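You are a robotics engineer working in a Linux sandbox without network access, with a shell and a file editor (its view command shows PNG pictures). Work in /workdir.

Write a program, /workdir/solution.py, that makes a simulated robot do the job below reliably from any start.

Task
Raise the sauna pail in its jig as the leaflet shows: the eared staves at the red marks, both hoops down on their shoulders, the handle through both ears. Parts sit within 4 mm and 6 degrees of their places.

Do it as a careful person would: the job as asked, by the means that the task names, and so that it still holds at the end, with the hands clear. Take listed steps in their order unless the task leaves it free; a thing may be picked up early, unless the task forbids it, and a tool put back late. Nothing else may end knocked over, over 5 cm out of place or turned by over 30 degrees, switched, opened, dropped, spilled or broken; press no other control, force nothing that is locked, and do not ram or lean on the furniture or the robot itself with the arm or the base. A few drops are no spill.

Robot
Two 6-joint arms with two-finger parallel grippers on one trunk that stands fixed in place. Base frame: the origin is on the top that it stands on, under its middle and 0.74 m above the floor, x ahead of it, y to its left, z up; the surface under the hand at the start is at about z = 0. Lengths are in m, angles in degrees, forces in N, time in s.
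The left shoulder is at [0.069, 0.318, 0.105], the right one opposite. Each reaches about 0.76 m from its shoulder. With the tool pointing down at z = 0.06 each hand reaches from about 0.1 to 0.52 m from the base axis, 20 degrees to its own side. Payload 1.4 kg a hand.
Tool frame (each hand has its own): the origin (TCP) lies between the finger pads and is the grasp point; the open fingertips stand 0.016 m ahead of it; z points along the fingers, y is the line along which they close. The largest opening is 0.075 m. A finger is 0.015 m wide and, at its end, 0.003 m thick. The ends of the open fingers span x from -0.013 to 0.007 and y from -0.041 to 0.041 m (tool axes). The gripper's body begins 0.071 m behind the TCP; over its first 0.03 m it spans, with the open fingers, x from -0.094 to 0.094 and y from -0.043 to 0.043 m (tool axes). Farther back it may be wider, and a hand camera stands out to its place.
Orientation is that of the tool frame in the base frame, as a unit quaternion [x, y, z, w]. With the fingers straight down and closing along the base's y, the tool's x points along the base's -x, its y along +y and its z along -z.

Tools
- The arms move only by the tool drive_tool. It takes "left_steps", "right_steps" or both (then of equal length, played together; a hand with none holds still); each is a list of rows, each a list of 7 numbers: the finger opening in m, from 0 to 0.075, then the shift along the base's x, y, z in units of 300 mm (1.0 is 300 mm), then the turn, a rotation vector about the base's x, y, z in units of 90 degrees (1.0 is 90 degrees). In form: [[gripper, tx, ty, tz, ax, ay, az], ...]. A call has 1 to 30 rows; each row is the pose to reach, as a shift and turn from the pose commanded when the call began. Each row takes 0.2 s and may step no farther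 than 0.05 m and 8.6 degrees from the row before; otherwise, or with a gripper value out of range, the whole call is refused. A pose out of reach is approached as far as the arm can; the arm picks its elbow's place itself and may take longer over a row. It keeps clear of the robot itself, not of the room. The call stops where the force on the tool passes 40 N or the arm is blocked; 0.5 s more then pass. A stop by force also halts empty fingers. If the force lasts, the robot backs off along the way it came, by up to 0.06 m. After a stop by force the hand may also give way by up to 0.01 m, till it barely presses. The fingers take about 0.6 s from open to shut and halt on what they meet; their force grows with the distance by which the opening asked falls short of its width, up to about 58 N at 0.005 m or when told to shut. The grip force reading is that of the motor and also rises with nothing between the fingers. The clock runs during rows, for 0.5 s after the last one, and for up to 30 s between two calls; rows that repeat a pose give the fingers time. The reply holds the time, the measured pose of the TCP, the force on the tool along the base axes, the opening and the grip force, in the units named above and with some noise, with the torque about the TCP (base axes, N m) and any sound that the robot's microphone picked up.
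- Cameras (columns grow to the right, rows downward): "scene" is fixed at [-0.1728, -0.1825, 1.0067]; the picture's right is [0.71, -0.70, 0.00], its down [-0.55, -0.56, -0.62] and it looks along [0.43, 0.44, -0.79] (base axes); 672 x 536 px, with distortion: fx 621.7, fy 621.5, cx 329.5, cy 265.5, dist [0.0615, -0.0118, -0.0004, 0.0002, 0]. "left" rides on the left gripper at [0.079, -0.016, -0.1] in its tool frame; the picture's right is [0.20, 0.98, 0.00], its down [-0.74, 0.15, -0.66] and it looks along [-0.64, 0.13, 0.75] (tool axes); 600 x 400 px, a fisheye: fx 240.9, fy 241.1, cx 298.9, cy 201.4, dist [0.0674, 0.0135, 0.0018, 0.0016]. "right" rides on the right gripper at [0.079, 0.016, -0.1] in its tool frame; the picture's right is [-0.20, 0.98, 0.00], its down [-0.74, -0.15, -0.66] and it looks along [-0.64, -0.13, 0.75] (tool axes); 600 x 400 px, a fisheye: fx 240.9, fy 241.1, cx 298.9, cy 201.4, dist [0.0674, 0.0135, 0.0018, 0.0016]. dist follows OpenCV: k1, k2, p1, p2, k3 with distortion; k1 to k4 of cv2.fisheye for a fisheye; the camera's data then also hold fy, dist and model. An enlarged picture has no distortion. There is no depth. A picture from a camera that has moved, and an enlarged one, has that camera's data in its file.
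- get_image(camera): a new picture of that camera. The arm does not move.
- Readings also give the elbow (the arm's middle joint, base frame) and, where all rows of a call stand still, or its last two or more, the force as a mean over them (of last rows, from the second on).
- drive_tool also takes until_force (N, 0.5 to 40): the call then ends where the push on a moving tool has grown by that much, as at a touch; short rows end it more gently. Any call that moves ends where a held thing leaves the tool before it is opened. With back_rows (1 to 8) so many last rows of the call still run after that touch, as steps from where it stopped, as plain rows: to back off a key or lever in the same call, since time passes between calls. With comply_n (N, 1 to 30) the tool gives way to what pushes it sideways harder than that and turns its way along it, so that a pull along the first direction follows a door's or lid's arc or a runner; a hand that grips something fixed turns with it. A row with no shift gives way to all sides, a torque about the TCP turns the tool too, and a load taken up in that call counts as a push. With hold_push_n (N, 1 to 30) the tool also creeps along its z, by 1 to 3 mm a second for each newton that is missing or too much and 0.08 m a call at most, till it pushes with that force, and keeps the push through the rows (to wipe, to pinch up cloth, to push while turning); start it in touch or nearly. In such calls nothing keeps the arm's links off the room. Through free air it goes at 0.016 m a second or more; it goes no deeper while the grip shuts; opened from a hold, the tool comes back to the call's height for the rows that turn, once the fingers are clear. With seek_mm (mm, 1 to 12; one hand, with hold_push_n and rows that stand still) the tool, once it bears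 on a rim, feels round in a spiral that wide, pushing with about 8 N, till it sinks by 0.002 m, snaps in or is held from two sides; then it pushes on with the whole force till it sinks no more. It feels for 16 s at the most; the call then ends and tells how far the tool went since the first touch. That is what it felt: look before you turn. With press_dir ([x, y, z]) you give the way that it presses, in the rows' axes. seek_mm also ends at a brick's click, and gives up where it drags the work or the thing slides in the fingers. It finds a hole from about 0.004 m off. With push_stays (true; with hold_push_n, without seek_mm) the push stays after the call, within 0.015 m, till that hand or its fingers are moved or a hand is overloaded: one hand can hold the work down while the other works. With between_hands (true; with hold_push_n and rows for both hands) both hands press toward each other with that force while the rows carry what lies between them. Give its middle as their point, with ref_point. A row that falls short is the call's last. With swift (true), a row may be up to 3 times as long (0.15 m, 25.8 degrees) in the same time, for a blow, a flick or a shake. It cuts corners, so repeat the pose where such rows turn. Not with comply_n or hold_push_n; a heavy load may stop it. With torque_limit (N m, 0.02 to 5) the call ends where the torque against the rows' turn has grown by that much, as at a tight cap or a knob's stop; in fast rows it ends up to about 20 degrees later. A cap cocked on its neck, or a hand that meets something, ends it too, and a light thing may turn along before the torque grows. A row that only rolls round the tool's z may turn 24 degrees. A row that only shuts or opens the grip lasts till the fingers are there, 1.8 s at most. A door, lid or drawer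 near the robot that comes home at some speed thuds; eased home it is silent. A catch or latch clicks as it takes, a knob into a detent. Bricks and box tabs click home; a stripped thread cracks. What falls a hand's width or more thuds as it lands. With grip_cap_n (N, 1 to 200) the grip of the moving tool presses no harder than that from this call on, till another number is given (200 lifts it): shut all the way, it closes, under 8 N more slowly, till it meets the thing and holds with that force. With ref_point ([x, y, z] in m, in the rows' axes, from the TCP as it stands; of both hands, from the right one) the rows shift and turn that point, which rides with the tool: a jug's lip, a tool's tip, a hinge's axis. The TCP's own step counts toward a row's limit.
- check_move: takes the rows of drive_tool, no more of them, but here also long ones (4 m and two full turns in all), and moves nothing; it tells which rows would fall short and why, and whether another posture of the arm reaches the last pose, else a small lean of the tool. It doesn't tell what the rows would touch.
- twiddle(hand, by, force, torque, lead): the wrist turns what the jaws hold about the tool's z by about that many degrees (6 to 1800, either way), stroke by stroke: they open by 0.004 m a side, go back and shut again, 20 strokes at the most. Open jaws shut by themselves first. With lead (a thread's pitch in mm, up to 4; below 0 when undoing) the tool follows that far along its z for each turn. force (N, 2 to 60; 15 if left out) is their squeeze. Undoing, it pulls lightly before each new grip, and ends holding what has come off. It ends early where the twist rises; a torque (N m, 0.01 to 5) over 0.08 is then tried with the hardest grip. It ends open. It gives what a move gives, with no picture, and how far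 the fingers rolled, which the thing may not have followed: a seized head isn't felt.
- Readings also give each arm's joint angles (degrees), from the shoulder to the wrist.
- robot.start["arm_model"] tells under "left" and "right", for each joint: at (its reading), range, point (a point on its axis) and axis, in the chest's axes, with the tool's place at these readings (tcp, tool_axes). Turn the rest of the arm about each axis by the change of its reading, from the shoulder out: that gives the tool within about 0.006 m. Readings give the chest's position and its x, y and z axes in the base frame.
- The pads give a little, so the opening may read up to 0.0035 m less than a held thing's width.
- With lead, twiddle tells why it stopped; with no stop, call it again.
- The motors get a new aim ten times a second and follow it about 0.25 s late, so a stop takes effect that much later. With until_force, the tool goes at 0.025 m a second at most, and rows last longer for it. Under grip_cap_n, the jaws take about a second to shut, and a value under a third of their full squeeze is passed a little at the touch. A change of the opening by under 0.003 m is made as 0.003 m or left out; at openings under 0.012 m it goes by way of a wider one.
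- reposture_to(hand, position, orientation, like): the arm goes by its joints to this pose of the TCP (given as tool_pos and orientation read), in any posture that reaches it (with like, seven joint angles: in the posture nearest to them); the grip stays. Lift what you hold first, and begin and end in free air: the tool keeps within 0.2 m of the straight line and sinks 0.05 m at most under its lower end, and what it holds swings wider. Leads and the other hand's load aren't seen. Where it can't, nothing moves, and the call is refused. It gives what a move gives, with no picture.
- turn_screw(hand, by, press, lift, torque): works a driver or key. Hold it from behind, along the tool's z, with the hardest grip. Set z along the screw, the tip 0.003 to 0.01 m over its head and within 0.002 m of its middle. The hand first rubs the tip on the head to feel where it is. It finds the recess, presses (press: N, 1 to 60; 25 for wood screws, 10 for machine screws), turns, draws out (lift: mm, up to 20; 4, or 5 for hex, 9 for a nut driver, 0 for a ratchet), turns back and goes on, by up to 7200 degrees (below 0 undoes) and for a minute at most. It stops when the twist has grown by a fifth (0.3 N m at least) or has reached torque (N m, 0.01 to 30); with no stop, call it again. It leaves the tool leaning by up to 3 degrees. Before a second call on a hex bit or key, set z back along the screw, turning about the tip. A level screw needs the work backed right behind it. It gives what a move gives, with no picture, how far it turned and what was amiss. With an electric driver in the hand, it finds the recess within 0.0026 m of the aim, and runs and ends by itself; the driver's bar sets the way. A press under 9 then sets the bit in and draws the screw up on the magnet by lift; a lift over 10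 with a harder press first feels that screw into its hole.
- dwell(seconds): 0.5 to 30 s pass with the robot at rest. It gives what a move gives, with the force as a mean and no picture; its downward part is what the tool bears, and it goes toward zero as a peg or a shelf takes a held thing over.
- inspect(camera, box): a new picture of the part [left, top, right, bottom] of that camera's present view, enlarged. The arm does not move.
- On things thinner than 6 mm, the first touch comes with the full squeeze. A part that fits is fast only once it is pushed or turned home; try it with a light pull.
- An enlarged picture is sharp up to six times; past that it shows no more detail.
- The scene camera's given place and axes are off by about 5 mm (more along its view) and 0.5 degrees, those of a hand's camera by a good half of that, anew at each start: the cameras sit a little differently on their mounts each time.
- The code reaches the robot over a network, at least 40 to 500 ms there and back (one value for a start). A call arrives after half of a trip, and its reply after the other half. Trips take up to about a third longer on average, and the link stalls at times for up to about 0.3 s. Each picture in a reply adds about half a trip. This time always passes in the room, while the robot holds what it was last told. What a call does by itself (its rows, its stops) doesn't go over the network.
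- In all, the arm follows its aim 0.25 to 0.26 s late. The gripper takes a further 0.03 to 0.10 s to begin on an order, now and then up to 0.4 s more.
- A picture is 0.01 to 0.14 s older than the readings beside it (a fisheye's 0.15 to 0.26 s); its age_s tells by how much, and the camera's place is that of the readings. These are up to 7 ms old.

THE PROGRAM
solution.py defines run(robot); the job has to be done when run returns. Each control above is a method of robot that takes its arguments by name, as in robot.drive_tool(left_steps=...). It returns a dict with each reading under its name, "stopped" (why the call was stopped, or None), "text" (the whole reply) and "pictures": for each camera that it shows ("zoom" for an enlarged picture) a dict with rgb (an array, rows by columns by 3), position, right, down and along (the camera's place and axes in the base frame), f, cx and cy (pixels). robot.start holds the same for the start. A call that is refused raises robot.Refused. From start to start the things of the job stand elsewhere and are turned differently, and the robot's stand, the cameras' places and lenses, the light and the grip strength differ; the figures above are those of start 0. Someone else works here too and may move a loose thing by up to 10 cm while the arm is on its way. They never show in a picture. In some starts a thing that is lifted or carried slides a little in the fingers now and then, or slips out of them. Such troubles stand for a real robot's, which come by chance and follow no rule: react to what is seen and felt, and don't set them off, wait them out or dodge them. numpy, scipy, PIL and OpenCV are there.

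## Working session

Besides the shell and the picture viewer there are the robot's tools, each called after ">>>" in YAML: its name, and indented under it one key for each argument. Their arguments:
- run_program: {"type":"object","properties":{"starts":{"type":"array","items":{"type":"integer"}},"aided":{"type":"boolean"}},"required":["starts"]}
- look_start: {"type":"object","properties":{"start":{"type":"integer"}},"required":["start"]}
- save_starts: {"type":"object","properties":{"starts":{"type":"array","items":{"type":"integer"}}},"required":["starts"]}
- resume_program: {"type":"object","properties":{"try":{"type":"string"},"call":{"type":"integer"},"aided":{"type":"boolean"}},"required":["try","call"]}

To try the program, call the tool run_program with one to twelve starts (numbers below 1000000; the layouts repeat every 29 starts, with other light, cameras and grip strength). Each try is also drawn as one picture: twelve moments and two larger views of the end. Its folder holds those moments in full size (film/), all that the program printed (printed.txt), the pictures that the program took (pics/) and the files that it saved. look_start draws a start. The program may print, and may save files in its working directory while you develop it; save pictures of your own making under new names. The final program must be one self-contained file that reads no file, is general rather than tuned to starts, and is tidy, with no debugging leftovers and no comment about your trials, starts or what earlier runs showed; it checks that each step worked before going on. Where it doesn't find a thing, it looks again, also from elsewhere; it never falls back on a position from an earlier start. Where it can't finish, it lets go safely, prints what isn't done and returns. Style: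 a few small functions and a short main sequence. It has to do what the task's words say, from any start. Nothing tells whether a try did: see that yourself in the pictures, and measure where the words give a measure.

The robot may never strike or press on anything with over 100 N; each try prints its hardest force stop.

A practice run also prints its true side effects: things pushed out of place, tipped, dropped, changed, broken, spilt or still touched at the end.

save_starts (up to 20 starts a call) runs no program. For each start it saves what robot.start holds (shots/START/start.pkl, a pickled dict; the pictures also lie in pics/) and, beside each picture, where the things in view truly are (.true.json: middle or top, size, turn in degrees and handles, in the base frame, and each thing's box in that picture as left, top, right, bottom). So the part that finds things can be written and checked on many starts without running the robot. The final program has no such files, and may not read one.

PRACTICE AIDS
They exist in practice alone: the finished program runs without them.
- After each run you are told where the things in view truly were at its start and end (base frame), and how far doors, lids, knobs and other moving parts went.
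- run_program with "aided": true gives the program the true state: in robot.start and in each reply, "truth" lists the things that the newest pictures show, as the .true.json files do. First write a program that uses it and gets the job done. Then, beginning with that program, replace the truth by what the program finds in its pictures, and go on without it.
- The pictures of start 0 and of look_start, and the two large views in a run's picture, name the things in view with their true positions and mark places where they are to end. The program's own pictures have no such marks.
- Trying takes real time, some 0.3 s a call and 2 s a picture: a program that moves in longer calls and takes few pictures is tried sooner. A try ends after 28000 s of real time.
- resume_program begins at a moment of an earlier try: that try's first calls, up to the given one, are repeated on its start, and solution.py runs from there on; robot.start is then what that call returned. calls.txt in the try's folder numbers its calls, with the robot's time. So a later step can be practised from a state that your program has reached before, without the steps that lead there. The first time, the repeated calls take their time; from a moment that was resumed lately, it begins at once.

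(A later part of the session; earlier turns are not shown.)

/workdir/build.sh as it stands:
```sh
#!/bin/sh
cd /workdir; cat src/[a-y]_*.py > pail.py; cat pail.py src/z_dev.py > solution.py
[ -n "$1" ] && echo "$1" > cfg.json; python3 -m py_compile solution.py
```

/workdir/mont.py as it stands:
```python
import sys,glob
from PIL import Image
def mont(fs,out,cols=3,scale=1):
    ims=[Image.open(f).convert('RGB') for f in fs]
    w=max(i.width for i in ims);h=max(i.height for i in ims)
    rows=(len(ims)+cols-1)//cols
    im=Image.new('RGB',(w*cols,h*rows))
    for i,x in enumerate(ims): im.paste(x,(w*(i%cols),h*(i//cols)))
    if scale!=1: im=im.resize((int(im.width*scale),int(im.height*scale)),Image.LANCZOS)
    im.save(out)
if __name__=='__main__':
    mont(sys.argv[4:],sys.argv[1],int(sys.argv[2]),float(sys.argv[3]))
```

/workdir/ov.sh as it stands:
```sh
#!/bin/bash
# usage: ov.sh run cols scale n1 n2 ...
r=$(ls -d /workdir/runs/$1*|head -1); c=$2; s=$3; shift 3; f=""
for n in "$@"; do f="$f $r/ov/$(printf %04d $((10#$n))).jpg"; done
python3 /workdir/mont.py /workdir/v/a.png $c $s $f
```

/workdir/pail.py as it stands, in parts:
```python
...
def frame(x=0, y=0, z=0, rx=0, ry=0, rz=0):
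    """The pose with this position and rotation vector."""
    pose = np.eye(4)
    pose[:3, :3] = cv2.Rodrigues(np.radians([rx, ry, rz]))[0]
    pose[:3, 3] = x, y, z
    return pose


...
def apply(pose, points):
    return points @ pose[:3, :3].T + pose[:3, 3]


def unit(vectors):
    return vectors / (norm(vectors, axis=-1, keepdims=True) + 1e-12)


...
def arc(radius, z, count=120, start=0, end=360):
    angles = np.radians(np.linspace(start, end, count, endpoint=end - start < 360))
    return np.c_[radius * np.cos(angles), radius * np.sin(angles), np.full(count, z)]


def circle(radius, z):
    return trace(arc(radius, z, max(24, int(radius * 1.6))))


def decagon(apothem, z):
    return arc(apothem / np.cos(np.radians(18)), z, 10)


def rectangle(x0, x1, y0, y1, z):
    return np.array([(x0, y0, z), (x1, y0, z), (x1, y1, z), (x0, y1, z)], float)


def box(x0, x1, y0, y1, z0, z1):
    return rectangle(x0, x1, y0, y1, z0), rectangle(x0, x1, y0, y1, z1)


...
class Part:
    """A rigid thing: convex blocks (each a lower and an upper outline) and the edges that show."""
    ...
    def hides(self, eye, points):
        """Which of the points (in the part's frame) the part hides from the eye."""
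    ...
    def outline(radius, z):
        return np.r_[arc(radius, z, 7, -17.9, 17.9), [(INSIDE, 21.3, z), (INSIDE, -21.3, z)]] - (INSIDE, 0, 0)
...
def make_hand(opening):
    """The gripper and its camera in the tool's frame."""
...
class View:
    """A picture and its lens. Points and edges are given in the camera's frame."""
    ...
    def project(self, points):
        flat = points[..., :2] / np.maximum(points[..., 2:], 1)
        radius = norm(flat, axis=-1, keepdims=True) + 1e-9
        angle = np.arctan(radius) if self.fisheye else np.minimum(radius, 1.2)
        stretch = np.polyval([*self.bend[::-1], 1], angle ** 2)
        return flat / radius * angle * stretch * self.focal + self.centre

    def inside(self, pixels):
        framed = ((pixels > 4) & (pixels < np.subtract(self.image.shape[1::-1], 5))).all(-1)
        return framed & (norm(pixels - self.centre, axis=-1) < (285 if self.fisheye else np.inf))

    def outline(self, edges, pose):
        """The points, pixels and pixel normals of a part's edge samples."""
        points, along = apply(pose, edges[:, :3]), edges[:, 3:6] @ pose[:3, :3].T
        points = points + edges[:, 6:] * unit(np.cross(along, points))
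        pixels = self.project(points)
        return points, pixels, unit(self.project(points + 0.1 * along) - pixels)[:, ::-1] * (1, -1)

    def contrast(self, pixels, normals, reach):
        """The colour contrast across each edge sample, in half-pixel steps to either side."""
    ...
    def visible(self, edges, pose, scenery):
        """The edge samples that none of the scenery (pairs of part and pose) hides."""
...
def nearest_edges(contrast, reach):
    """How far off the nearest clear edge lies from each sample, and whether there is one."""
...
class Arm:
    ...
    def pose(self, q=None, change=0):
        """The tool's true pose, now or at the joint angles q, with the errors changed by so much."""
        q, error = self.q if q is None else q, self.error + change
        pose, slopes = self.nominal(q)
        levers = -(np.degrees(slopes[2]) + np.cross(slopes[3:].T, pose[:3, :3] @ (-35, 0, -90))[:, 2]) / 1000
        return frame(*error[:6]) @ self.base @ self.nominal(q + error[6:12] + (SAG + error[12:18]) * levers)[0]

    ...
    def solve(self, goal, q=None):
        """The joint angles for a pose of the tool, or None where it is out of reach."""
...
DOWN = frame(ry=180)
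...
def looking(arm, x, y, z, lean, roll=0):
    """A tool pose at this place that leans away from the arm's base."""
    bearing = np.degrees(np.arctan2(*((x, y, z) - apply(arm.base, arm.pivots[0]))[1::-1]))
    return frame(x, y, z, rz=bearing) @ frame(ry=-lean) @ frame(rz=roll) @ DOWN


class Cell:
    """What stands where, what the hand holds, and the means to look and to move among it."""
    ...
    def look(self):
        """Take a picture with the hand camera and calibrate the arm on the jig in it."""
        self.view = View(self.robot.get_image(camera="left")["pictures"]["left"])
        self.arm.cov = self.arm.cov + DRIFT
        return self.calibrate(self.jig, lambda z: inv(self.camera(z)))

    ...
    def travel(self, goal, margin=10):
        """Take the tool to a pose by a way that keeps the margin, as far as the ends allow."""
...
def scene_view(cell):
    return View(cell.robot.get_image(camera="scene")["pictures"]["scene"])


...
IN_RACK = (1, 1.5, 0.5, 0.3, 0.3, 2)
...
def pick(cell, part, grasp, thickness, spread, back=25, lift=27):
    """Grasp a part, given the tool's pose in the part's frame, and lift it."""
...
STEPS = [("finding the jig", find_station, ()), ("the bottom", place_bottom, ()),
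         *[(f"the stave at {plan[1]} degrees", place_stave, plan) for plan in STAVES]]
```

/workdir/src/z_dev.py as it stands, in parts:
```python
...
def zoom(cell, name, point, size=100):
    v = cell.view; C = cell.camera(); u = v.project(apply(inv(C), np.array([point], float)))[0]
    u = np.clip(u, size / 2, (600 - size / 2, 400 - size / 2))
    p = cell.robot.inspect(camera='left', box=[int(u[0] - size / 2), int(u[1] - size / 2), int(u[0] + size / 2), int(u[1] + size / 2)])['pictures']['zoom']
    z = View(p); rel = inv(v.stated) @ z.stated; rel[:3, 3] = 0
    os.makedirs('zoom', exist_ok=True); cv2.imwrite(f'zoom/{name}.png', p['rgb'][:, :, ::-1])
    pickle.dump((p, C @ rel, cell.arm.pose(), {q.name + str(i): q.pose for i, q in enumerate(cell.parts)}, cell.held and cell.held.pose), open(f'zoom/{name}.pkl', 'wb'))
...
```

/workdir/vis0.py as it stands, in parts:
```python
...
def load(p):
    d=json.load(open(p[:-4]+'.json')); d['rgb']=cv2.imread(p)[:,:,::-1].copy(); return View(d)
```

>>> resume_program:
  try: "010_start10"
  call: 72

```text
start 10: the program ran to its end; ended at 200 s after 57 calls; force stops 0; side effects: none; picture: runs/011_start10/film.png
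truly, at the start (base frame, m): pail bottom middle [0.575, 0.64, 0.025], turned -85.0 degrees; plain stave middle [0.226, 0.52, 0.069], turned -90.0 degrees; plain stave middle [0.278, 0.52, 0.069], turned -90.0 degrees; plain stave middle [0.33, 0.52, 0.069], turned -90.0 degrees; plain stave middle [0.382, 0.52, 0.069], turned -90.0 degrees; eared stave middle [0.434, 0.519, 0.1], turned -90.0 degrees; plain stave middle [0.226, 0.18, 0.069], turned -90.0 degrees; plain stave middle [0.278, 0.18, 0.069], turned -90.0 degrees; plain stave middle [0.33, 0.18, 0.069], turned -90.0 degrees; plain stave middle [0.382, 0.18, 0.069], turned -90.0 degrees; eared stave middle [0.434, 0.18, 0.1], turned -90.0 degrees; broad hoop middle [0.265, 0.672, 0.011], turned -87.0 degrees; narrow hoop middle [0.231, 0.0, 0.007], turned -75.0 degrees; pail handle middle [0.44, 0.025, 0.027], turned -90.0 degrees; new leather middle [0.3, -0.365, 0.008], turned -90.0 degrees; new leather middle [0.25, -0.44, 0.008], turned -90.0 degrees
truly, at the end (base frame, m): pail bottom middle [0.303, 0.349, 0.047], turned -126.0 degrees; plain stave middle [0.226, 0.52, 0.069], turned -90.0 degrees; plain stave middle [0.278, 0.52, 0.069], turned -90.0 degrees; plain stave middle [0.33, 0.52, 0.069], turned -90.0 degrees; plain stave middle [0.382, 0.52, 0.069], turned -90.0 degrees; eared stave middle [0.299, 0.422, 0.112], turned 176.0 degrees; plain stave middle [0.226, 0.18, 0.069], turned -90.0 degrees; plain stave middle [0.278, 0.18, 0.069], turned -90.0 degrees; plain stave middle [0.33, 0.18, 0.069], turned -90.0 degrees; plain stave middle [0.382, 0.18, 0.069], turned -90.0 degrees; eared stave middle [0.434, 0.18, 0.1], turned -90.0 degrees; broad hoop middle [0.265, 0.672, 0.011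], turned -87.0 degrees; narrow hoop middle [0.231, 0.0, 0.007], turned -75.0 degrees; pail handle middle [0.44, 0.025, 0.027], turned -90.0 degrees; new leather middle [0.3, -0.365, 0.008], turned -90.0 degrees; new leather middle [0.25, -0.44, 0.008], turned -90.0 degrees
== 2 metro: call 72, 0s
   route 12 rows 0.0s
   [75] jig 0.92 n630 [-0.38  0.53 -0.17  0.03  0.06  0.08]
   route 25 rows 0.0s
   [81] jig 0.84 n554 [ 0.07  0.06  0.02  0.07 -0.12  0.02]
   route 29 rows 0.0s
   [87] jig 0.85 n586 [-0.04 -0.09 -0.11 -0.09  0.07  0.05]
   route 36 rows 3.9s
   [92] jig 0.93 n165 [-0.28  0.4   0.6   0.24 -0.04  0.01]
   [92] eared stave 0.74 n195 [-0.19  0.4   0.34 -0.   -0.03 -0.02]
   [95] jig 0.90 n184 [ 0.15  0.05 -0.19  0.02 -0.    0.  ]
   [95] eared stave 0.73 n212 [-0.04  1.05  0.26  0.01 -0.11  0.05]
   settle 0.98 in 6
   [103] jig 0.89 n185 [-0.02  0.13  0.1   0.03 -0.02  0.07]
   [105] jig 0.86 n182 [-0.21 -0.06 -0.17  0.02  0.08 -0.01]
   [105] eared stave 0.75 n162 [-0.61  1.05 -0.51 -0.68 -0.17  0.28]
   [107] jig 0.89 n148 [ 0.27 -0.09  0.1   0.02 -0.08 -0.  ]
   [107] eared stave 0.79 n174 [-0.18  0.49  0.45 -0.02  0.04  0.06]
   route 43 rows 0.6s
   [111] jig 0.85 n389 [-0.09 -0.29  0.01 -0.11  0.01  0.01]
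   [111] eared stave 0.78 n174 [-0.78 -0.5  -0.1  -0.41  0.27  0.11]
   settle 0.67 in 4
   [117] jig 0.87 n395 [-0.03  0.21  0.07  0.09 -0.04  0.03]
   [117] eared stave 0.77 n176 [-0.   -0.14 -0.11 -0.39 -0.04  0.06]
   settle 0.49 in 3
   [122] jig 0.88 n411 [ 0.09  0.05  0.08  0.04 -0.05 -0.07]
   [122] eared stave 0.73 n176 [ 0.11 -0.21 -0.11 -0.4  -0.08 -0.01]
over [ 0.97 -0.89 20.83 -0.32 -0.15 -0.25]
   [125] jig 0.88 n436 [ 0.12 -0.53  0.43 -0.11 -0.15 -0.07]
   [125] eared stave 0.75 n164 [-0.64  0.45  0.4   0.16  0.25 -0.62]
down [-2.   -2.15 12.47 -1.35  0.01 -0.3 ]
   [129] jig 0.89 n358 [-0.19  0.17 -0.37  0.03  0.14  0.04]
   [129] eared stave 0.62 n196 [-1.11  0.02  0.02 -0.09 -0.77  2.84]
free [-3.11 -2.12 12.49 -1.44 -0.73  2.55]
== end: call 129, 147s
```

```bash
cd /workdir; z=runs/011_start10/zoom; python3 mont.py v/a.png 4 0.75 $z/bot_near.png $z/bot_l.png $z/knob.png $z/ring_top.png $z/foot1.png $z/foot2.png $z/foot4.png $z/foot5.png
```

```text
(no output)
```

View /workdir/v/a.png

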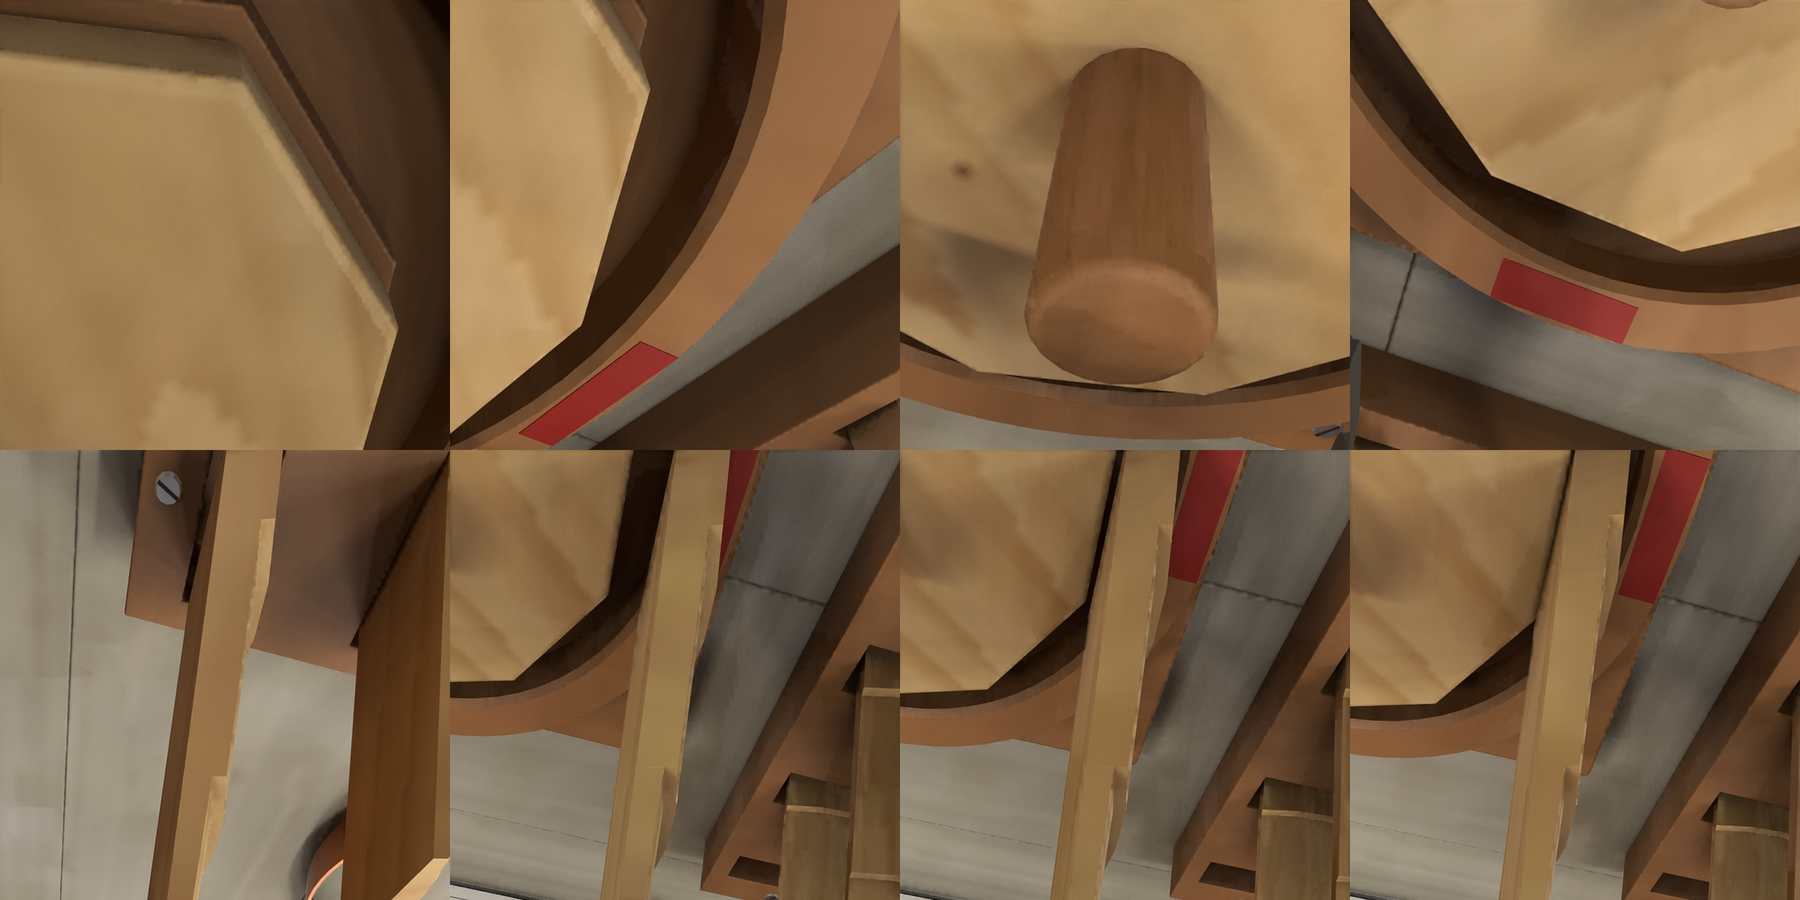

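```bash
cd /workdir; ./ov.sh 011 2 0.75 122 125 129 111
```

```text
(no output)
```

View /workdir/v/a.png

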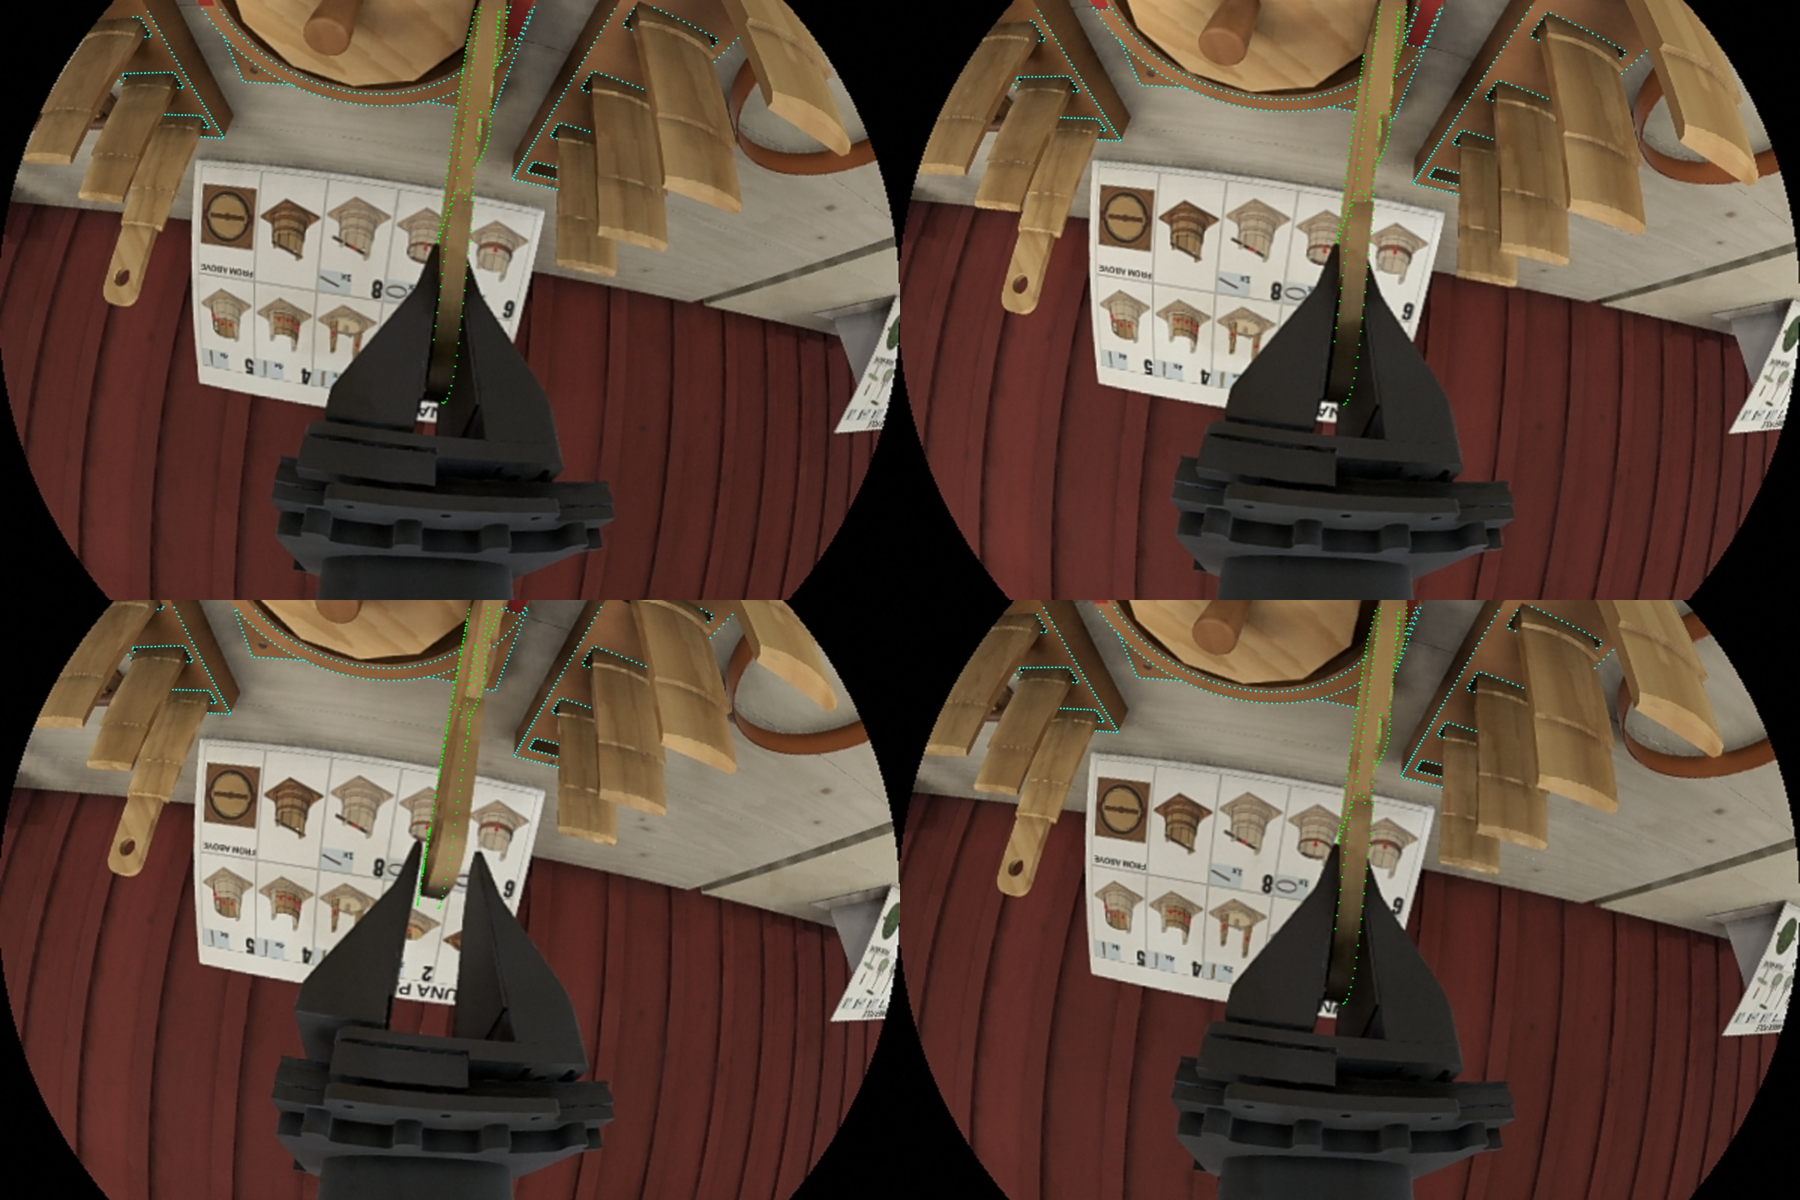

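```bash
cd /workdir; cat > x_metro.py <<'EOF'
def metro(cell):
    arm=cell.arm
    for i,(P,zs) in enumerate([(looking(arm,0,0,50,10,0),[((0,0,20),330),((75,0,20),90),((0,75,20),110)]),
        (looking(arm,10,0,80,25,0),[((0,0,20),260),((75,0,20),70),((-75,0,20),90)]),
        (looking(arm,0,20,150,0,80),[((0,0,20),240),((0,75,20),70)]),
        (looking(arm,0,-20,150,0,-70),[((0,0,20),240),((0,-75,20),70)])]):
        cell.travel(P);cell.look()
        for j,(p,s) in enumerate(zs): zoom(cell,f'jig{i}{j}',p,s)
    for nm,c,ps in(('broad',(-35,322,10),[(-20,330,70,10,20),(-10,330,100,5,-50)]),('bottom',(275,290,10),[(275,290,90,35,0)]),
        ('narrow',(-69,-350,7),[(-60,-360,70,10,0),(-50,-350,100,5,50)]),('handle',(140,-325,27),[(150,-325,70,20,40),(130,-340,90,20,-50)])):
        for i,P in enumerate(ps):
            cell.travel(looking(arm,*P),25);cell.look();zoom(cell,f'{nm}{i}',c,330)
            if nm=='handle': zoom(cell,f'{nm}{i}a',(140,-410,27),70);zoom(cell,f'{nm}{i}b',(140,-240,27),70)
            else: zoom(cell,f'{nm}{i}a',np.add(c,(0,75,0)),70)
    st=cell.staves[0]
    pick(cell,st,frame(3.8,0,115,rz=-90)@DOWN,8,IN_RACK,20)
    cell.look();zoom(cell,'held0',apply(arm.pose()@st.pose,np.array([5,0,10.])),80)
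    sv=scene_view(cell);C=arm.base@sv.stated
    for i,roll in enumerate((0,90)):
        cell.travel(looking(arm,-40,0,330,85,roll));cell.look()
        u=sv.project(apply(inv(C)@arm.pose()@st.pose,np.array([[5,0,10.]])))[0]
        p=cell.robot.inspect(camera='scene',box=[int(u[0]-45),int(u[1]-36),int(u[0]+45),int(u[1]+36)])['pictures']['zoom']
        cv2.imwrite(f'zoom/sfoot{i}.png',p['rgb'][:,:,::-1])
STEPS[1:]=[('metro',metro,())]
EOF
./build.sh '{"keep":0,"resume":"/workdir/runs/010_start10/ck01.pkl","extra":"/workdir/x_metro.py"}'
```

```text
(no output)
```

>>> resume_program:
  try: "010_start10"
  call: 10

```text
start 10: the program ran to its end; ended at 70 s after 27 calls; force stops 0; side effects: none; picture: runs/012_start10/film.png
truly, at the start (base frame, m): pail bottom middle [0.575, 0.64, 0.025], turned -85.0 degrees; plain stave middle [0.226, 0.52, 0.069], turned -90.0 degrees; plain stave middle [0.278, 0.52, 0.069], turned -90.0 degrees; plain stave middle [0.33, 0.52, 0.069], turned -90.0 degrees; plain stave middle [0.382, 0.52, 0.069], turned -90.0 degrees; eared stave middle [0.434, 0.519, 0.1], turned -90.0 degrees; plain stave middle [0.226, 0.18, 0.069], turned -90.0 degrees; plain stave middle [0.278, 0.18, 0.069], turned -90.0 degrees; plain stave middle [0.33, 0.18, 0.069], turned -90.0 degrees; plain stave middle [0.382, 0.18, 0.069], turned -90.0 degrees; eared stave middle [0.434, 0.18, 0.1], turned -90.0 degrees; broad hoop middle [0.265, 0.672, 0.011], turned -87.0 degrees; narrow hoop middle [0.231, 0.0, 0.007], turned -75.0 degrees; pail handle middle [0.44, 0.025, 0.027], turned -90.0 degrees; new leather middle [0.3, -0.365, 0.008], turned -90.0 degrees; new leather middle [0.25, -0.44, 0.008], turned -90.0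 degrees
truly, at the end (base frame, m): pail bottom middle [0.575, 0.64, 0.025], turned -85.0 degrees; plain stave middle [0.226, 0.52, 0.069], turned -90.0 degrees; plain stave middle [0.278, 0.52, 0.069], turned -90.0 degrees; plain stave middle [0.33, 0.52, 0.069], turned -90.0 degrees; plain stave middle [0.382, 0.52, 0.069], turned -90.0 degrees; eared stave middle [0.434, 0.519, 0.1], turned -90.0 degrees; plain stave middle [0.226, 0.18, 0.069], turned -90.0 degrees; plain stave middle [0.278, 0.18, 0.069], turned -90.0 degrees; plain stave middle [0.33, 0.18, 0.069], turned -90.0 degrees; plain stave middle [0.382, 0.18, 0.069], turned -90.0 degrees; eared stave middle [0.434, 0.18, 0.1], turned -90.0 degrees; broad hoop middle [0.265, 0.672, 0.011], turned -87.0 degrees; narrow hoop middle [0.231, 0.0, 0.007], turned -75.0 degrees; pail handle middle [0.44, 0.025, 0.027], turned -90.0 degrees; new leather middle [0.3, -0.365, 0.008], turned -90.0 degrees; new leather middle [0.25, -0.44, 0.008], turned -90.0 degrees
== 1 metro: call 10, 0s
   route 25 rows 0.1s
   [12] jig 0.87 n724 [-0.48  0.26 -0.02 -0.17 -0.03  0.07]
   route 8 rows 0.0s
   [17] jig 0.89 n702 [ 0.    0.55  0.02  0.22  0.01 -0.02]
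   route 24 rows 0.0s
   [22] jig 0.82 n695 [-0.08 -0.37 -0.04 -0.07 -0.03 -0.1 ]
   route 28 rows 0.1s
   [26] jig 0.87 n813 [-0.32 -0.07 -0.26 -0.08  0.11  0.14]
   route 44 rows 1.2s
   [31] jig 0.00 n0 [0. 0. 0. 0. 0. 0.]
   route 15 rows 0.0s
   [35] jig 0.89 n160 [-0.12 -0.31  0.78  0.07 -0.11  0.15]
call 37
Traceback (most recent call last):
  File "solution.py", line 871, in run
    step(cell, *args)
    ~~~~^^^^^^^^^^^^^
  File "<string>", line 12, in metro
  File "solution.py", line 622, in travel
    raise Trouble("a pose is out of reach")
<run_path>.Trouble: a pose is out of reach
```

```bash
cd /workdir; sed -i 's/(275,290,90,35,0)/(265,285,80,45,0)/; s/(150,-325,70,20,40),(130,-340,90,20,-50)/(150,-325,70,25,40),(130,-340,90,30,-50)/' x_metro.py; sed -i 's/cell.travel(looking(arm,\*P),25);/if arm.solve(looking(arm,*P)) is None: continue\n            cell.travel(looking(arm,*P),25);/' x_metro.py; python3 - <<'EOF'
from pail import *
import pickle
class R: pass
r=R();r.start=pickle.load(open('shots/0/start.pkl','rb'));c=Cell(r);c.arm.base=frame(-300,-350,-3);a=c.arm
for z in(250,300,330):
  for lean in (60,75,85):
    print(z,lean,[a.solve(looking(a,40,0,z,lean,roll)) for roll in(0,90)])
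EOF
z=runs/012_start10/zoom; python3 mont.py v/a.png 4 0.75 $z/jig00.png $z/jig01.png $z/jig11.png $z/jig12.png $z/jig20.png $z/jig21.png $z/broad0.png $z/broad0a.png
```

```text
250 60 [array([-1.01357426e+01, -3.62913667e+01,  1.18240409e+02,  3.74524051e+01,
        8.99955962e+01, -6.95556150e-03]), array([-27.52142158, -42.26450345, 128.89851378,  33.95816879,
        74.82496141,  81.12725045])]
250 75 [array([-1.01378521e+01, -4.81968644e+01,  1.34209761e+02,  1.83311361e+01,
        8.99925066e+01, -4.95504867e-03]), array([-29.68604173, -51.84207128, 144.55819547,  12.52590609,
        71.03169663,  84.77892015])]
250 85 [array([-1.01391411e+01, -5.49136334e+01,  1.44637113e+02,  4.60061125e+00,
        8.99908272e+01, -2.91971133e-03]), array([-30.44705264, -55.86681247, 154.76923479,  -4.2188133 ,
        69.73032724,  88.18666116])]
300 60 [array([-1.01357425e+01, -3.14092605e+01,  1.03827847e+02,  4.69829195e+01,
        8.99955963e+01, -6.95584554e-03]), array([-27.51975004, -38.04624255, 115.50806938,  43.13013752,
        74.82785912,  81.12632268])]
300 75 [array([-1.01378447e+01, -4.37500708e+01,  1.21106706e+02,  2.69872642e+01,
        8.99925092e+01, -4.96060861e-03]), array([-29.68584928, -48.33745682, 132.1777707 ,  21.4015831 ,
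        71.03196701,  84.77933966])]
300 85 [array([-1.01391409e+01, -5.08049723e+01,  1.32171404e+02,  1.29577236e+01,
        8.99908275e+01, -2.91961954e-03]), array([-30.44695377, -53.34091598, 142.90061332,   5.12588548,
        69.73017622,  88.18306752])]
330 60 [array([-1.01357424e+01, -2.77323518e+01,  9.41949552e+01,  5.29389419e+01,
        8.99955964e+01, -6.95578485e-03]), array([-27.52229548, -34.86388925, 106.78956708,  48.66709249,
        74.8232967 ,  81.1220309 ])]
330 75 [array([-1.01378410e+01, -4.05147978e+01,  1.12672303e+02,  3.21859262e+01,
        8.99925083e+01, -4.96634445e-03]), array([-29.68579225, -45.60955299, 124.33118746,  26.52005949,
        71.03211326,  84.77980966])]
330 85 [array([-1.01391408e+01, -4.78076217e+01,  1.24283320e+02,  1.78484893e+01,
        8.99908276e+01, -2.91928371e-03]), array([-30.44670675, -51.04446614, 135.46801899,  10.26162504,
        69.73047817,  88.18394184])]
```

View /workdir/v/a.png

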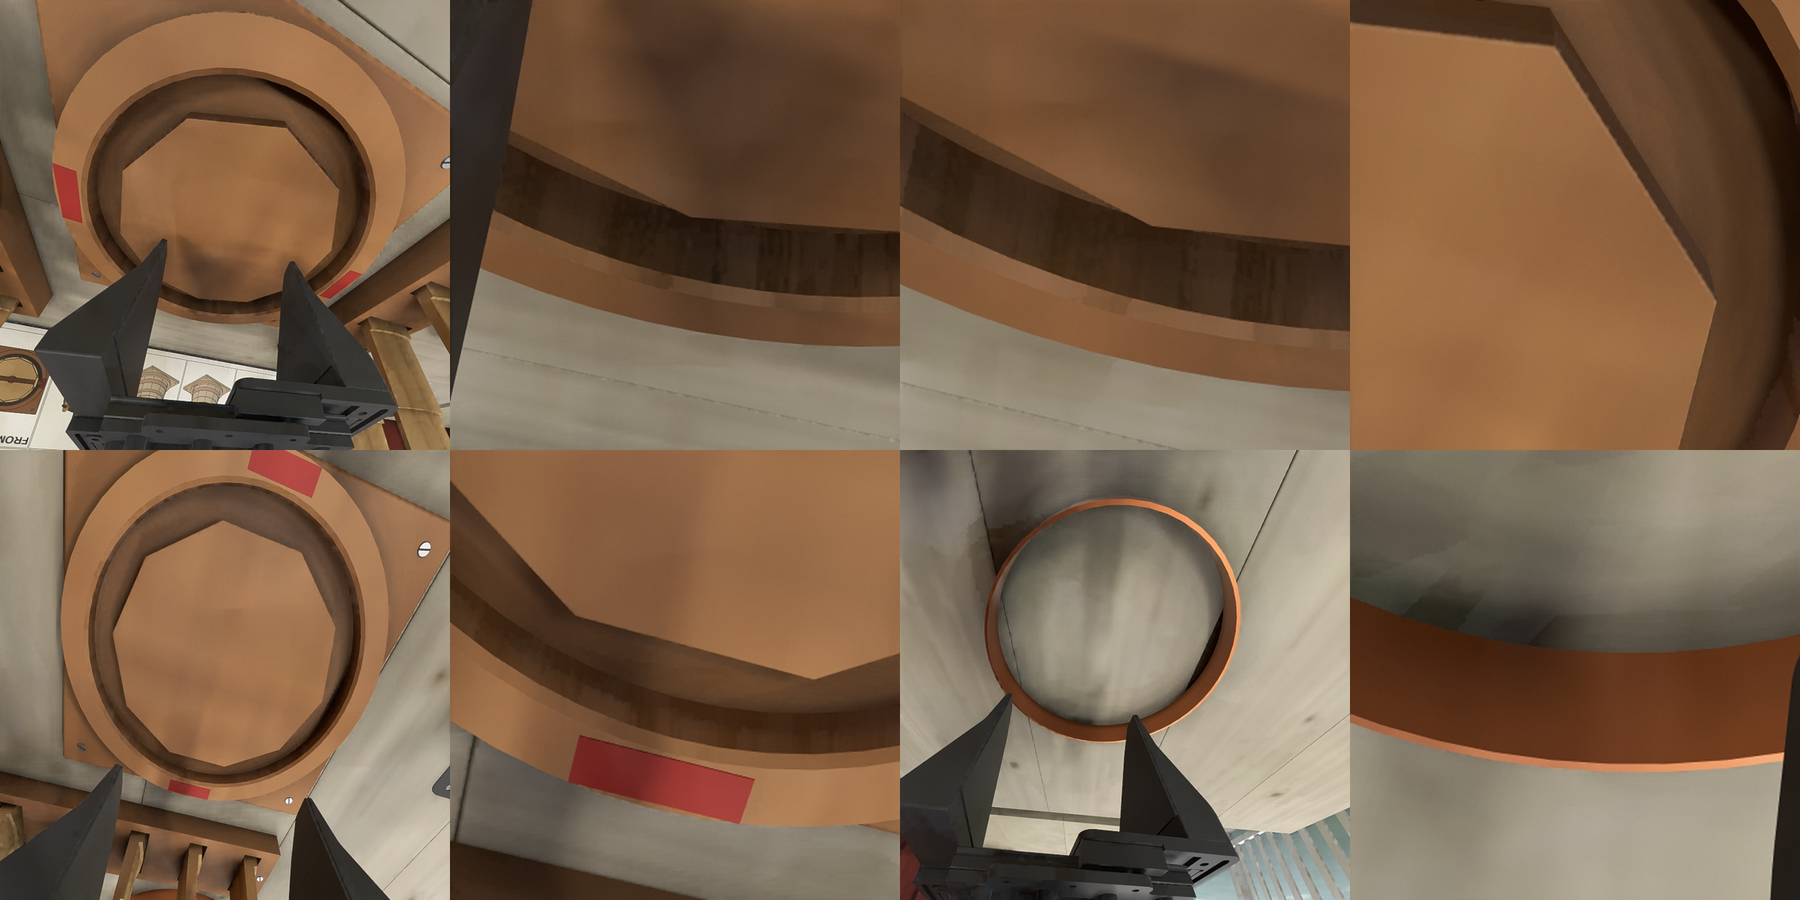

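```bash
cd /workdir; sed -i 's/looking(arm,-40,0,330,85,roll)/looking(arm,40,0,330,75,roll)/' x_metro.py; cat > bundle.py <<'EOF'
from pail import *
import pickle
from scipy.optimize import least_squares
np.set_printoptions(precision=2,suppress=True,linewidth=200)
def zoomview(f):
    p,C,tool,parts,held=pickle.load(open(f,'rb'));v=View(p);v.rgb=p['rgb'];v.cam=C;v.tool=tool;v.parts=parts;v.held=held;return v
def bundle(views,model,g,reaches,sig=(.3,.3,.3,.05,.05,.05),prior=3,hand=75,fixed=()):
    """model(g) -> list of Parts (poses in world)"""
    keys=[k for k in g if k not in fixed];X=np.zeros((len(views),6));g0=dict(g)
    def allE(g):
        out=[]
        for p in model(g):
            e=p.edges.copy();e[:,:3]=apply(p.pose,e[:,:3]);e[:,3:6]=e[:,3:6]@p.pose[:3,:3].T;out.append(e)
        return np.vstack(out)
    for w in reaches:
        E=allE(g);dE=[]
        for k in keys:
            for h in(1e-3,-1e-3):
                F=allE({**g,k:g[k]+h})
                if len(F)==len(E): dE.append((F-E)/h);break
        dE=np.array(dE);n=len(keys);N=n+6*len(views);Js=[];ms=[];fs=[];keep=[]
        for i,v in enumerate(views):
            W=inv(v.cam@frame(*X[i]));sc=[(p,W@p.pose) for p in model(g)]+[(make_hand(hand),W@v.tool)]
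            idx=v.visible(np.c_[E,np.arange(len(E))][:,:7],W,sc) if False else None
            pts,px,nr=v.outline(E,W);sh=v.inside(px)&(pts[:,2]>10)
            for p,pl in sc: b=inv(pl);sh[sh]=~p.hides(b[:3,3],apply(b,pts[sh]))
            e=E[sh];px=px[sh];nr=nr[sh];J=np.zeros((len(e),N));keep.append(px)
            if not len(e): continue
            for k in range(n): J[:,k]=((v.outline(e+.01*dE[k][sh],W)[1]-px)*nr).sum(1)*100
            for k in range(6): J[:,n+6*i+k]=((v.outline(e,inv(v.cam@frame(*(X[i]+.01*np.eye(6)[k]))))[1]-px)*nr).sum(1)*100
            ww=int(np.ceil(max(2,w*v.focal[0]/np.median(pts[sh,2]))))
            m,f=nearest_edges(v.contrast(px,nr,ww),ww);Js.append(J/ww);ms.append(m/ww);fs.append(f)
        J=np.vstack(Js);m=np.concatenate(ms);f=np.concatenate(fs);x=np.zeros(N)
        P=np.r_[[1/prior**2]*n,np.tile(1/np.square(sig),len(views))];cur=np.r_[[g[k]-g0[k] for k in keys],X.ravel()]
        for it in range(8):
            wt=f/(1+(4*(m-J@x))**2)*16;H=np.diag(P)+J.T*wt@J;x=np.linalg.solve(H,J.T*wt@m-P*cur)
        g={**g,**{k:g[k]+d for k,d in zip(keys,x)}};X+=x[n:].reshape(-1,6)
    sd=np.sqrt(np.diag(inv(H)))
    print('inl',np.mean(f&(abs(m-J@x)<.3)).round(2),' '.join(f'{k}={g[k]:.2f}({s:.2f})' for k,s in zip(keys,sd)))
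    ims=[]
    for v,px in zip(views,keep):
        im=v.rgb[:,:,::-1].copy()
        for p in px: cv2.circle(im,tuple(np.round(p*16).astype(int)),20,(255,255,0),-1,cv2.LINE_AA,4)
        ims.append(im)
    return g,X,ims
def fine(points,n=6,closed=True,radius=0):
    points=np.array(points,float);ends=np.roll(points,-1,0) if closed else points[1:]
    return np.array([[*(a+(b-a)*(i+.5)/n),*unit(b-a),radius] for a,b in zip(points,ends) for i in range(n)])
def circ(r,z,n=240): return fine(arc(r/np.cos(np.pi/n),z,n),1)
EOF
cat > b_jig.py <<'EOF'
from bundle import *
import glob
vs=[zoomview(f) for f in sorted(glob.glob('runs/012_start10/zoom/jig*.pkl'))]
def model(g):
    B=[box(-g['pa'],g['pa'],-g['pa'],g['pa'],0,g['ph']),(decagon(g['A'],0),decagon(g['A'],g['h2']))]
    for a in range(0,360,5):
        B.append([np.r_[arc(g['Ri']+.1,z,2,a,a+5),arc(g['Ro'],z,2,a+5,a)] for z in(0,g['zc'])])
        B.append([np.r_[arc(r+.1,z,2,a,a+5),arc(g['Ro'],z,2,a+5,a)] for r,z in((g['Ri'],g['zc']),(g['Rc'],g['rh']))])
    E=[fine(B[0][1],30),fine(B[1][1],14),fine(decagon(g['A'],g['fl']),14),circ(g['Ro'],g['rh']),circ(g['Rc'],g['rh']),circ(g['Ri'],g['zc']),circ(g['Ri'],g['fl']),circ(g['Ro'],g['ph'])]
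    E+=[fine(rectangle(-g['mw'],g['mw'],g['m0']*s,g['m1']*s,g['mz']),10) for s in(1,-1)]
    return [Part('jig',B,E)]
g=dict(pa=99.5,ph=12,A=65.6,h2=22,Ro=96,rh=28,Rc=83.8,Ri=81.3,zc=25.5,fl=12,mw=16,m0=84.5,m1=94.5,mz=28.3)
g,X,ims=bundle(vs,model,g,[1.2,1,.7,.5,.4,.3]);print(X)
cv2.imwrite('v/a.png',np.hstack([ims[0],ims[4],ims[8]]))
EOF
python3 b_jig.py
```

```text
inl 0.89 pa=100.13(0.11) ph=11.11(0.21) A=65.77(0.07) h2=21.96(0.19) Ro=96.26(0.10) rh=28.19(0.19) Rc=83.77(0.08) Ri=81.72(0.08) zc=26.17(0.19) fl=12.24(0.20) mw=16.08(0.02) m0=84.69(0.09) m1=94.90(0.10) mz=28.30(0.19)
[[ 0.27  0.03  0.09 -0.09  0.01  0.11]
 [ 0.18 -0.03  0.2  -0.05  0.02  0.02]
 [ 0.14  0.08  0.16 -0.03  0.04  0.  ]
 [-0.44 -0.14  0.25 -0.05 -0.06  0.05]
 [-0.5  -0.2   0.42 -0.03 -0.05 -0.02]
 [-0.41 -0.04  0.4  -0.02 -0.05 -0.01]
 [-0.16 -0.15 -0.57  0.01 -0.   -0.1 ]
 [-0.29 -0.21 -0.11  0.04 -0.   -0.12]
 [-0.07  0.77 -0.25  0.16 -0.06  0.16]
 [-0.35  0.01  0.09  0.05 -0.02  0.08]]
```

>>> resume_program:
  try: "010_start10"
  call: 10

```text
start 10: the program ran to its end; ended at 147 s after 73 calls; force stops 0; side effects: pail stave0 is still touched; picture: runs/013_start10/film.png
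truly, at the start (base frame, m): pail bottom middle [0.575, 0.64, 0.025], turned -85.0 degrees; plain stave middle [0.226, 0.52, 0.069], turned -90.0 degrees; plain stave middle [0.278, 0.52, 0.069], turned -90.0 degrees; plain stave middle [0.33, 0.52, 0.069], turned -90.0 degrees; plain stave middle [0.382, 0.52, 0.069], turned -90.0 degrees; eared stave middle [0.434, 0.519, 0.1], turned -90.0 degrees; plain stave middle [0.226, 0.18, 0.069], turned -90.0 degrees; plain stave middle [0.278, 0.18, 0.069], turned -90.0 degrees; plain stave middle [0.33, 0.18, 0.069], turned -90.0 degrees; plain stave middle [0.382, 0.18, 0.069], turned -90.0 degrees; eared stave middle [0.434, 0.18, 0.1], turned -90.0 degrees; broad hoop middle [0.265, 0.672, 0.011], turned -87.0 degrees; narrow hoop middle [0.231, 0.0, 0.007], turned -75.0 degrees; pail handle middle [0.44, 0.025, 0.027], turned -90.0 degrees; new leather middle [0.3, -0.365, 0.008], turned -90.0 degrees; new leather middle [0.25, -0.44, 0.008], turned -90.0 degrees
truly, at the end (base frame, m): pail bottom middle [0.575, 0.64, 0.025], turned -85.0 degrees; plain stave middle [0.385, 0.356, 0.315], turned -81.0 degrees; plain stave middle [0.278, 0.52, 0.069], turned -90.0 degrees; plain stave middle [0.33, 0.52, 0.069], turned -90.0 degrees; plain stave middle [0.382, 0.52, 0.069], turned -90.0 degrees; eared stave middle [0.434, 0.519, 0.1], turned -90.0 degrees; plain stave middle [0.226, 0.18, 0.069], turned -90.0 degrees; plain stave middle [0.278, 0.18, 0.069], turned -90.0 degrees; plain stave middle [0.33, 0.18, 0.069], turned -90.0 degrees; plain stave middle [0.382, 0.18, 0.069], turned -90.0 degrees; eared stave middle [0.434, 0.18, 0.1], turned -90.0 degrees; broad hoop middle [0.265, 0.672, 0.011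], turned -87.0 degrees; narrow hoop middle [0.231, 0.0, 0.007], turned -75.0 degrees; pail handle middle [0.44, 0.025, 0.027], turned -90.0 degrees; new leather middle [0.3, -0.365, 0.008], turned -90.0 degrees; new leather middle [0.25, -0.44, 0.008], turned -90.0 degrees
== 1 metro: call 10, 0s
   route 25 rows 0.0s
   [12] jig 0.88 n723 [-0.61  0.41 -0.1  -0.09  0.04  0.01]
   route 8 rows 0.0s
   [17] jig 0.91 n701 [ 0.13  0.15  0.    0.06 -0.05 -0.06]
   route 24 rows 0.0s
   [22] jig 0.81 n693 [ 0.01 -0.1   0.08  0.07 -0.09  0.01]
   route 28 rows 0.0s
   [26] jig 0.87 n808 [ 0.01 -0.   -0.39 -0.09  0.06  0.12]
   route 45 rows 0.8s
   [31] jig 0.00 n0 [0. 0. 0. 0. 0. 0.]
   route 16 rows 0.0s
   [35] jig 0.86 n162 [-0.59 -0.36  0.82  0.01 -0.07  0.1 ]
   route 21 rows 0.0s
   [39] jig 0.00 n0 [0. 0. 0. 0. 0. 0.]
   route 65 rows 1.1s
   [45] jig 0.96 n74 [ 0.16 -0.51  0.55 -0.18 -0.12 -0.17]
   route 10 rows 0.0s
   [49] jig 0.80 n375 [ 0.12  0.26 -0.9   0.17  0.06 -0.11]
   route 14 rows 0.0s
   [53] jig 0.94 n77 [-0.45 -0.2   0.16 -0.01  0.    0.03]
   route 18 rows 0.7s
   [58] jig 0.00 n0 [0. 0. 0. 0. 0. 0.]
   route 57 rows 0.7s
   [65] jig 0.90 n295 [-0.54  0.03  0.13  0.13  0.1  -0.04]
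   [65] plain stave 0.74 n138 [-0.06  0.57  0.09  0.11 -0.12  0.61]
   [68] jig 0.92 n307 [-0.   -0.02 -0.   -0.08 -0.04  0.1 ]
   [68] plain stave 0.73 n139 [-0.18  1.2  -0.12 -0.03  0.04 -0.01]
   settle 0.69 in 0
   [70] jig 0.90 n310 [-0.02  0.04 -0.01 -0.02 -0.03  0.03]
   [72] jig 0.90 n308 [-0.31  0.26  0.04  0.07  0.04  0.1 ]
   [72] plain stave 0.76 n114 [-0.39  0.33  0.45  0.6   0.16  0.77]
   [74] jig 0.90 n316 [ 0.12  0.15 -0.15  0.06 -0.04 -0.03]
   route 41 rows 0.6s
   [79] jig 0.00 n0 [0. 0. 0. 0. 0. 0.]
   route 20 rows 0.0s
   [82] jig 0.81 n665 [-0.18 -0.39 -0.13  0.   -0.09 -0.21]
== end: call 83, 204s
```

```bash
cd /workdir; z=runs/013_start10/zoom; ls $z | grep png | tr '\n' ' '; python3 mont.py v/a.png 4 0.75 $z/sfoot0.png $z/sfoot1.png $z/held0.png $z/handle0.png $z/handle0a.png $z/handle0b.png $z/handle1.png $z/narrow0a.png
```

```text
bottom0.png bottom0a.png broad0.png broad0a.png broad1.png broad1a.png handle0.png handle0a.png handle0b.png handle1.png handle1a.png handle1b.png held0.png jig00.png jig01.png jig02.png jig10.png jig11.png jig12.png jig20.png jig21.png jig30.png jig31.png narrow0.png narrow0a.png narrow1.png narrow1a.png sfoot0.png sfoot1.png 
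```

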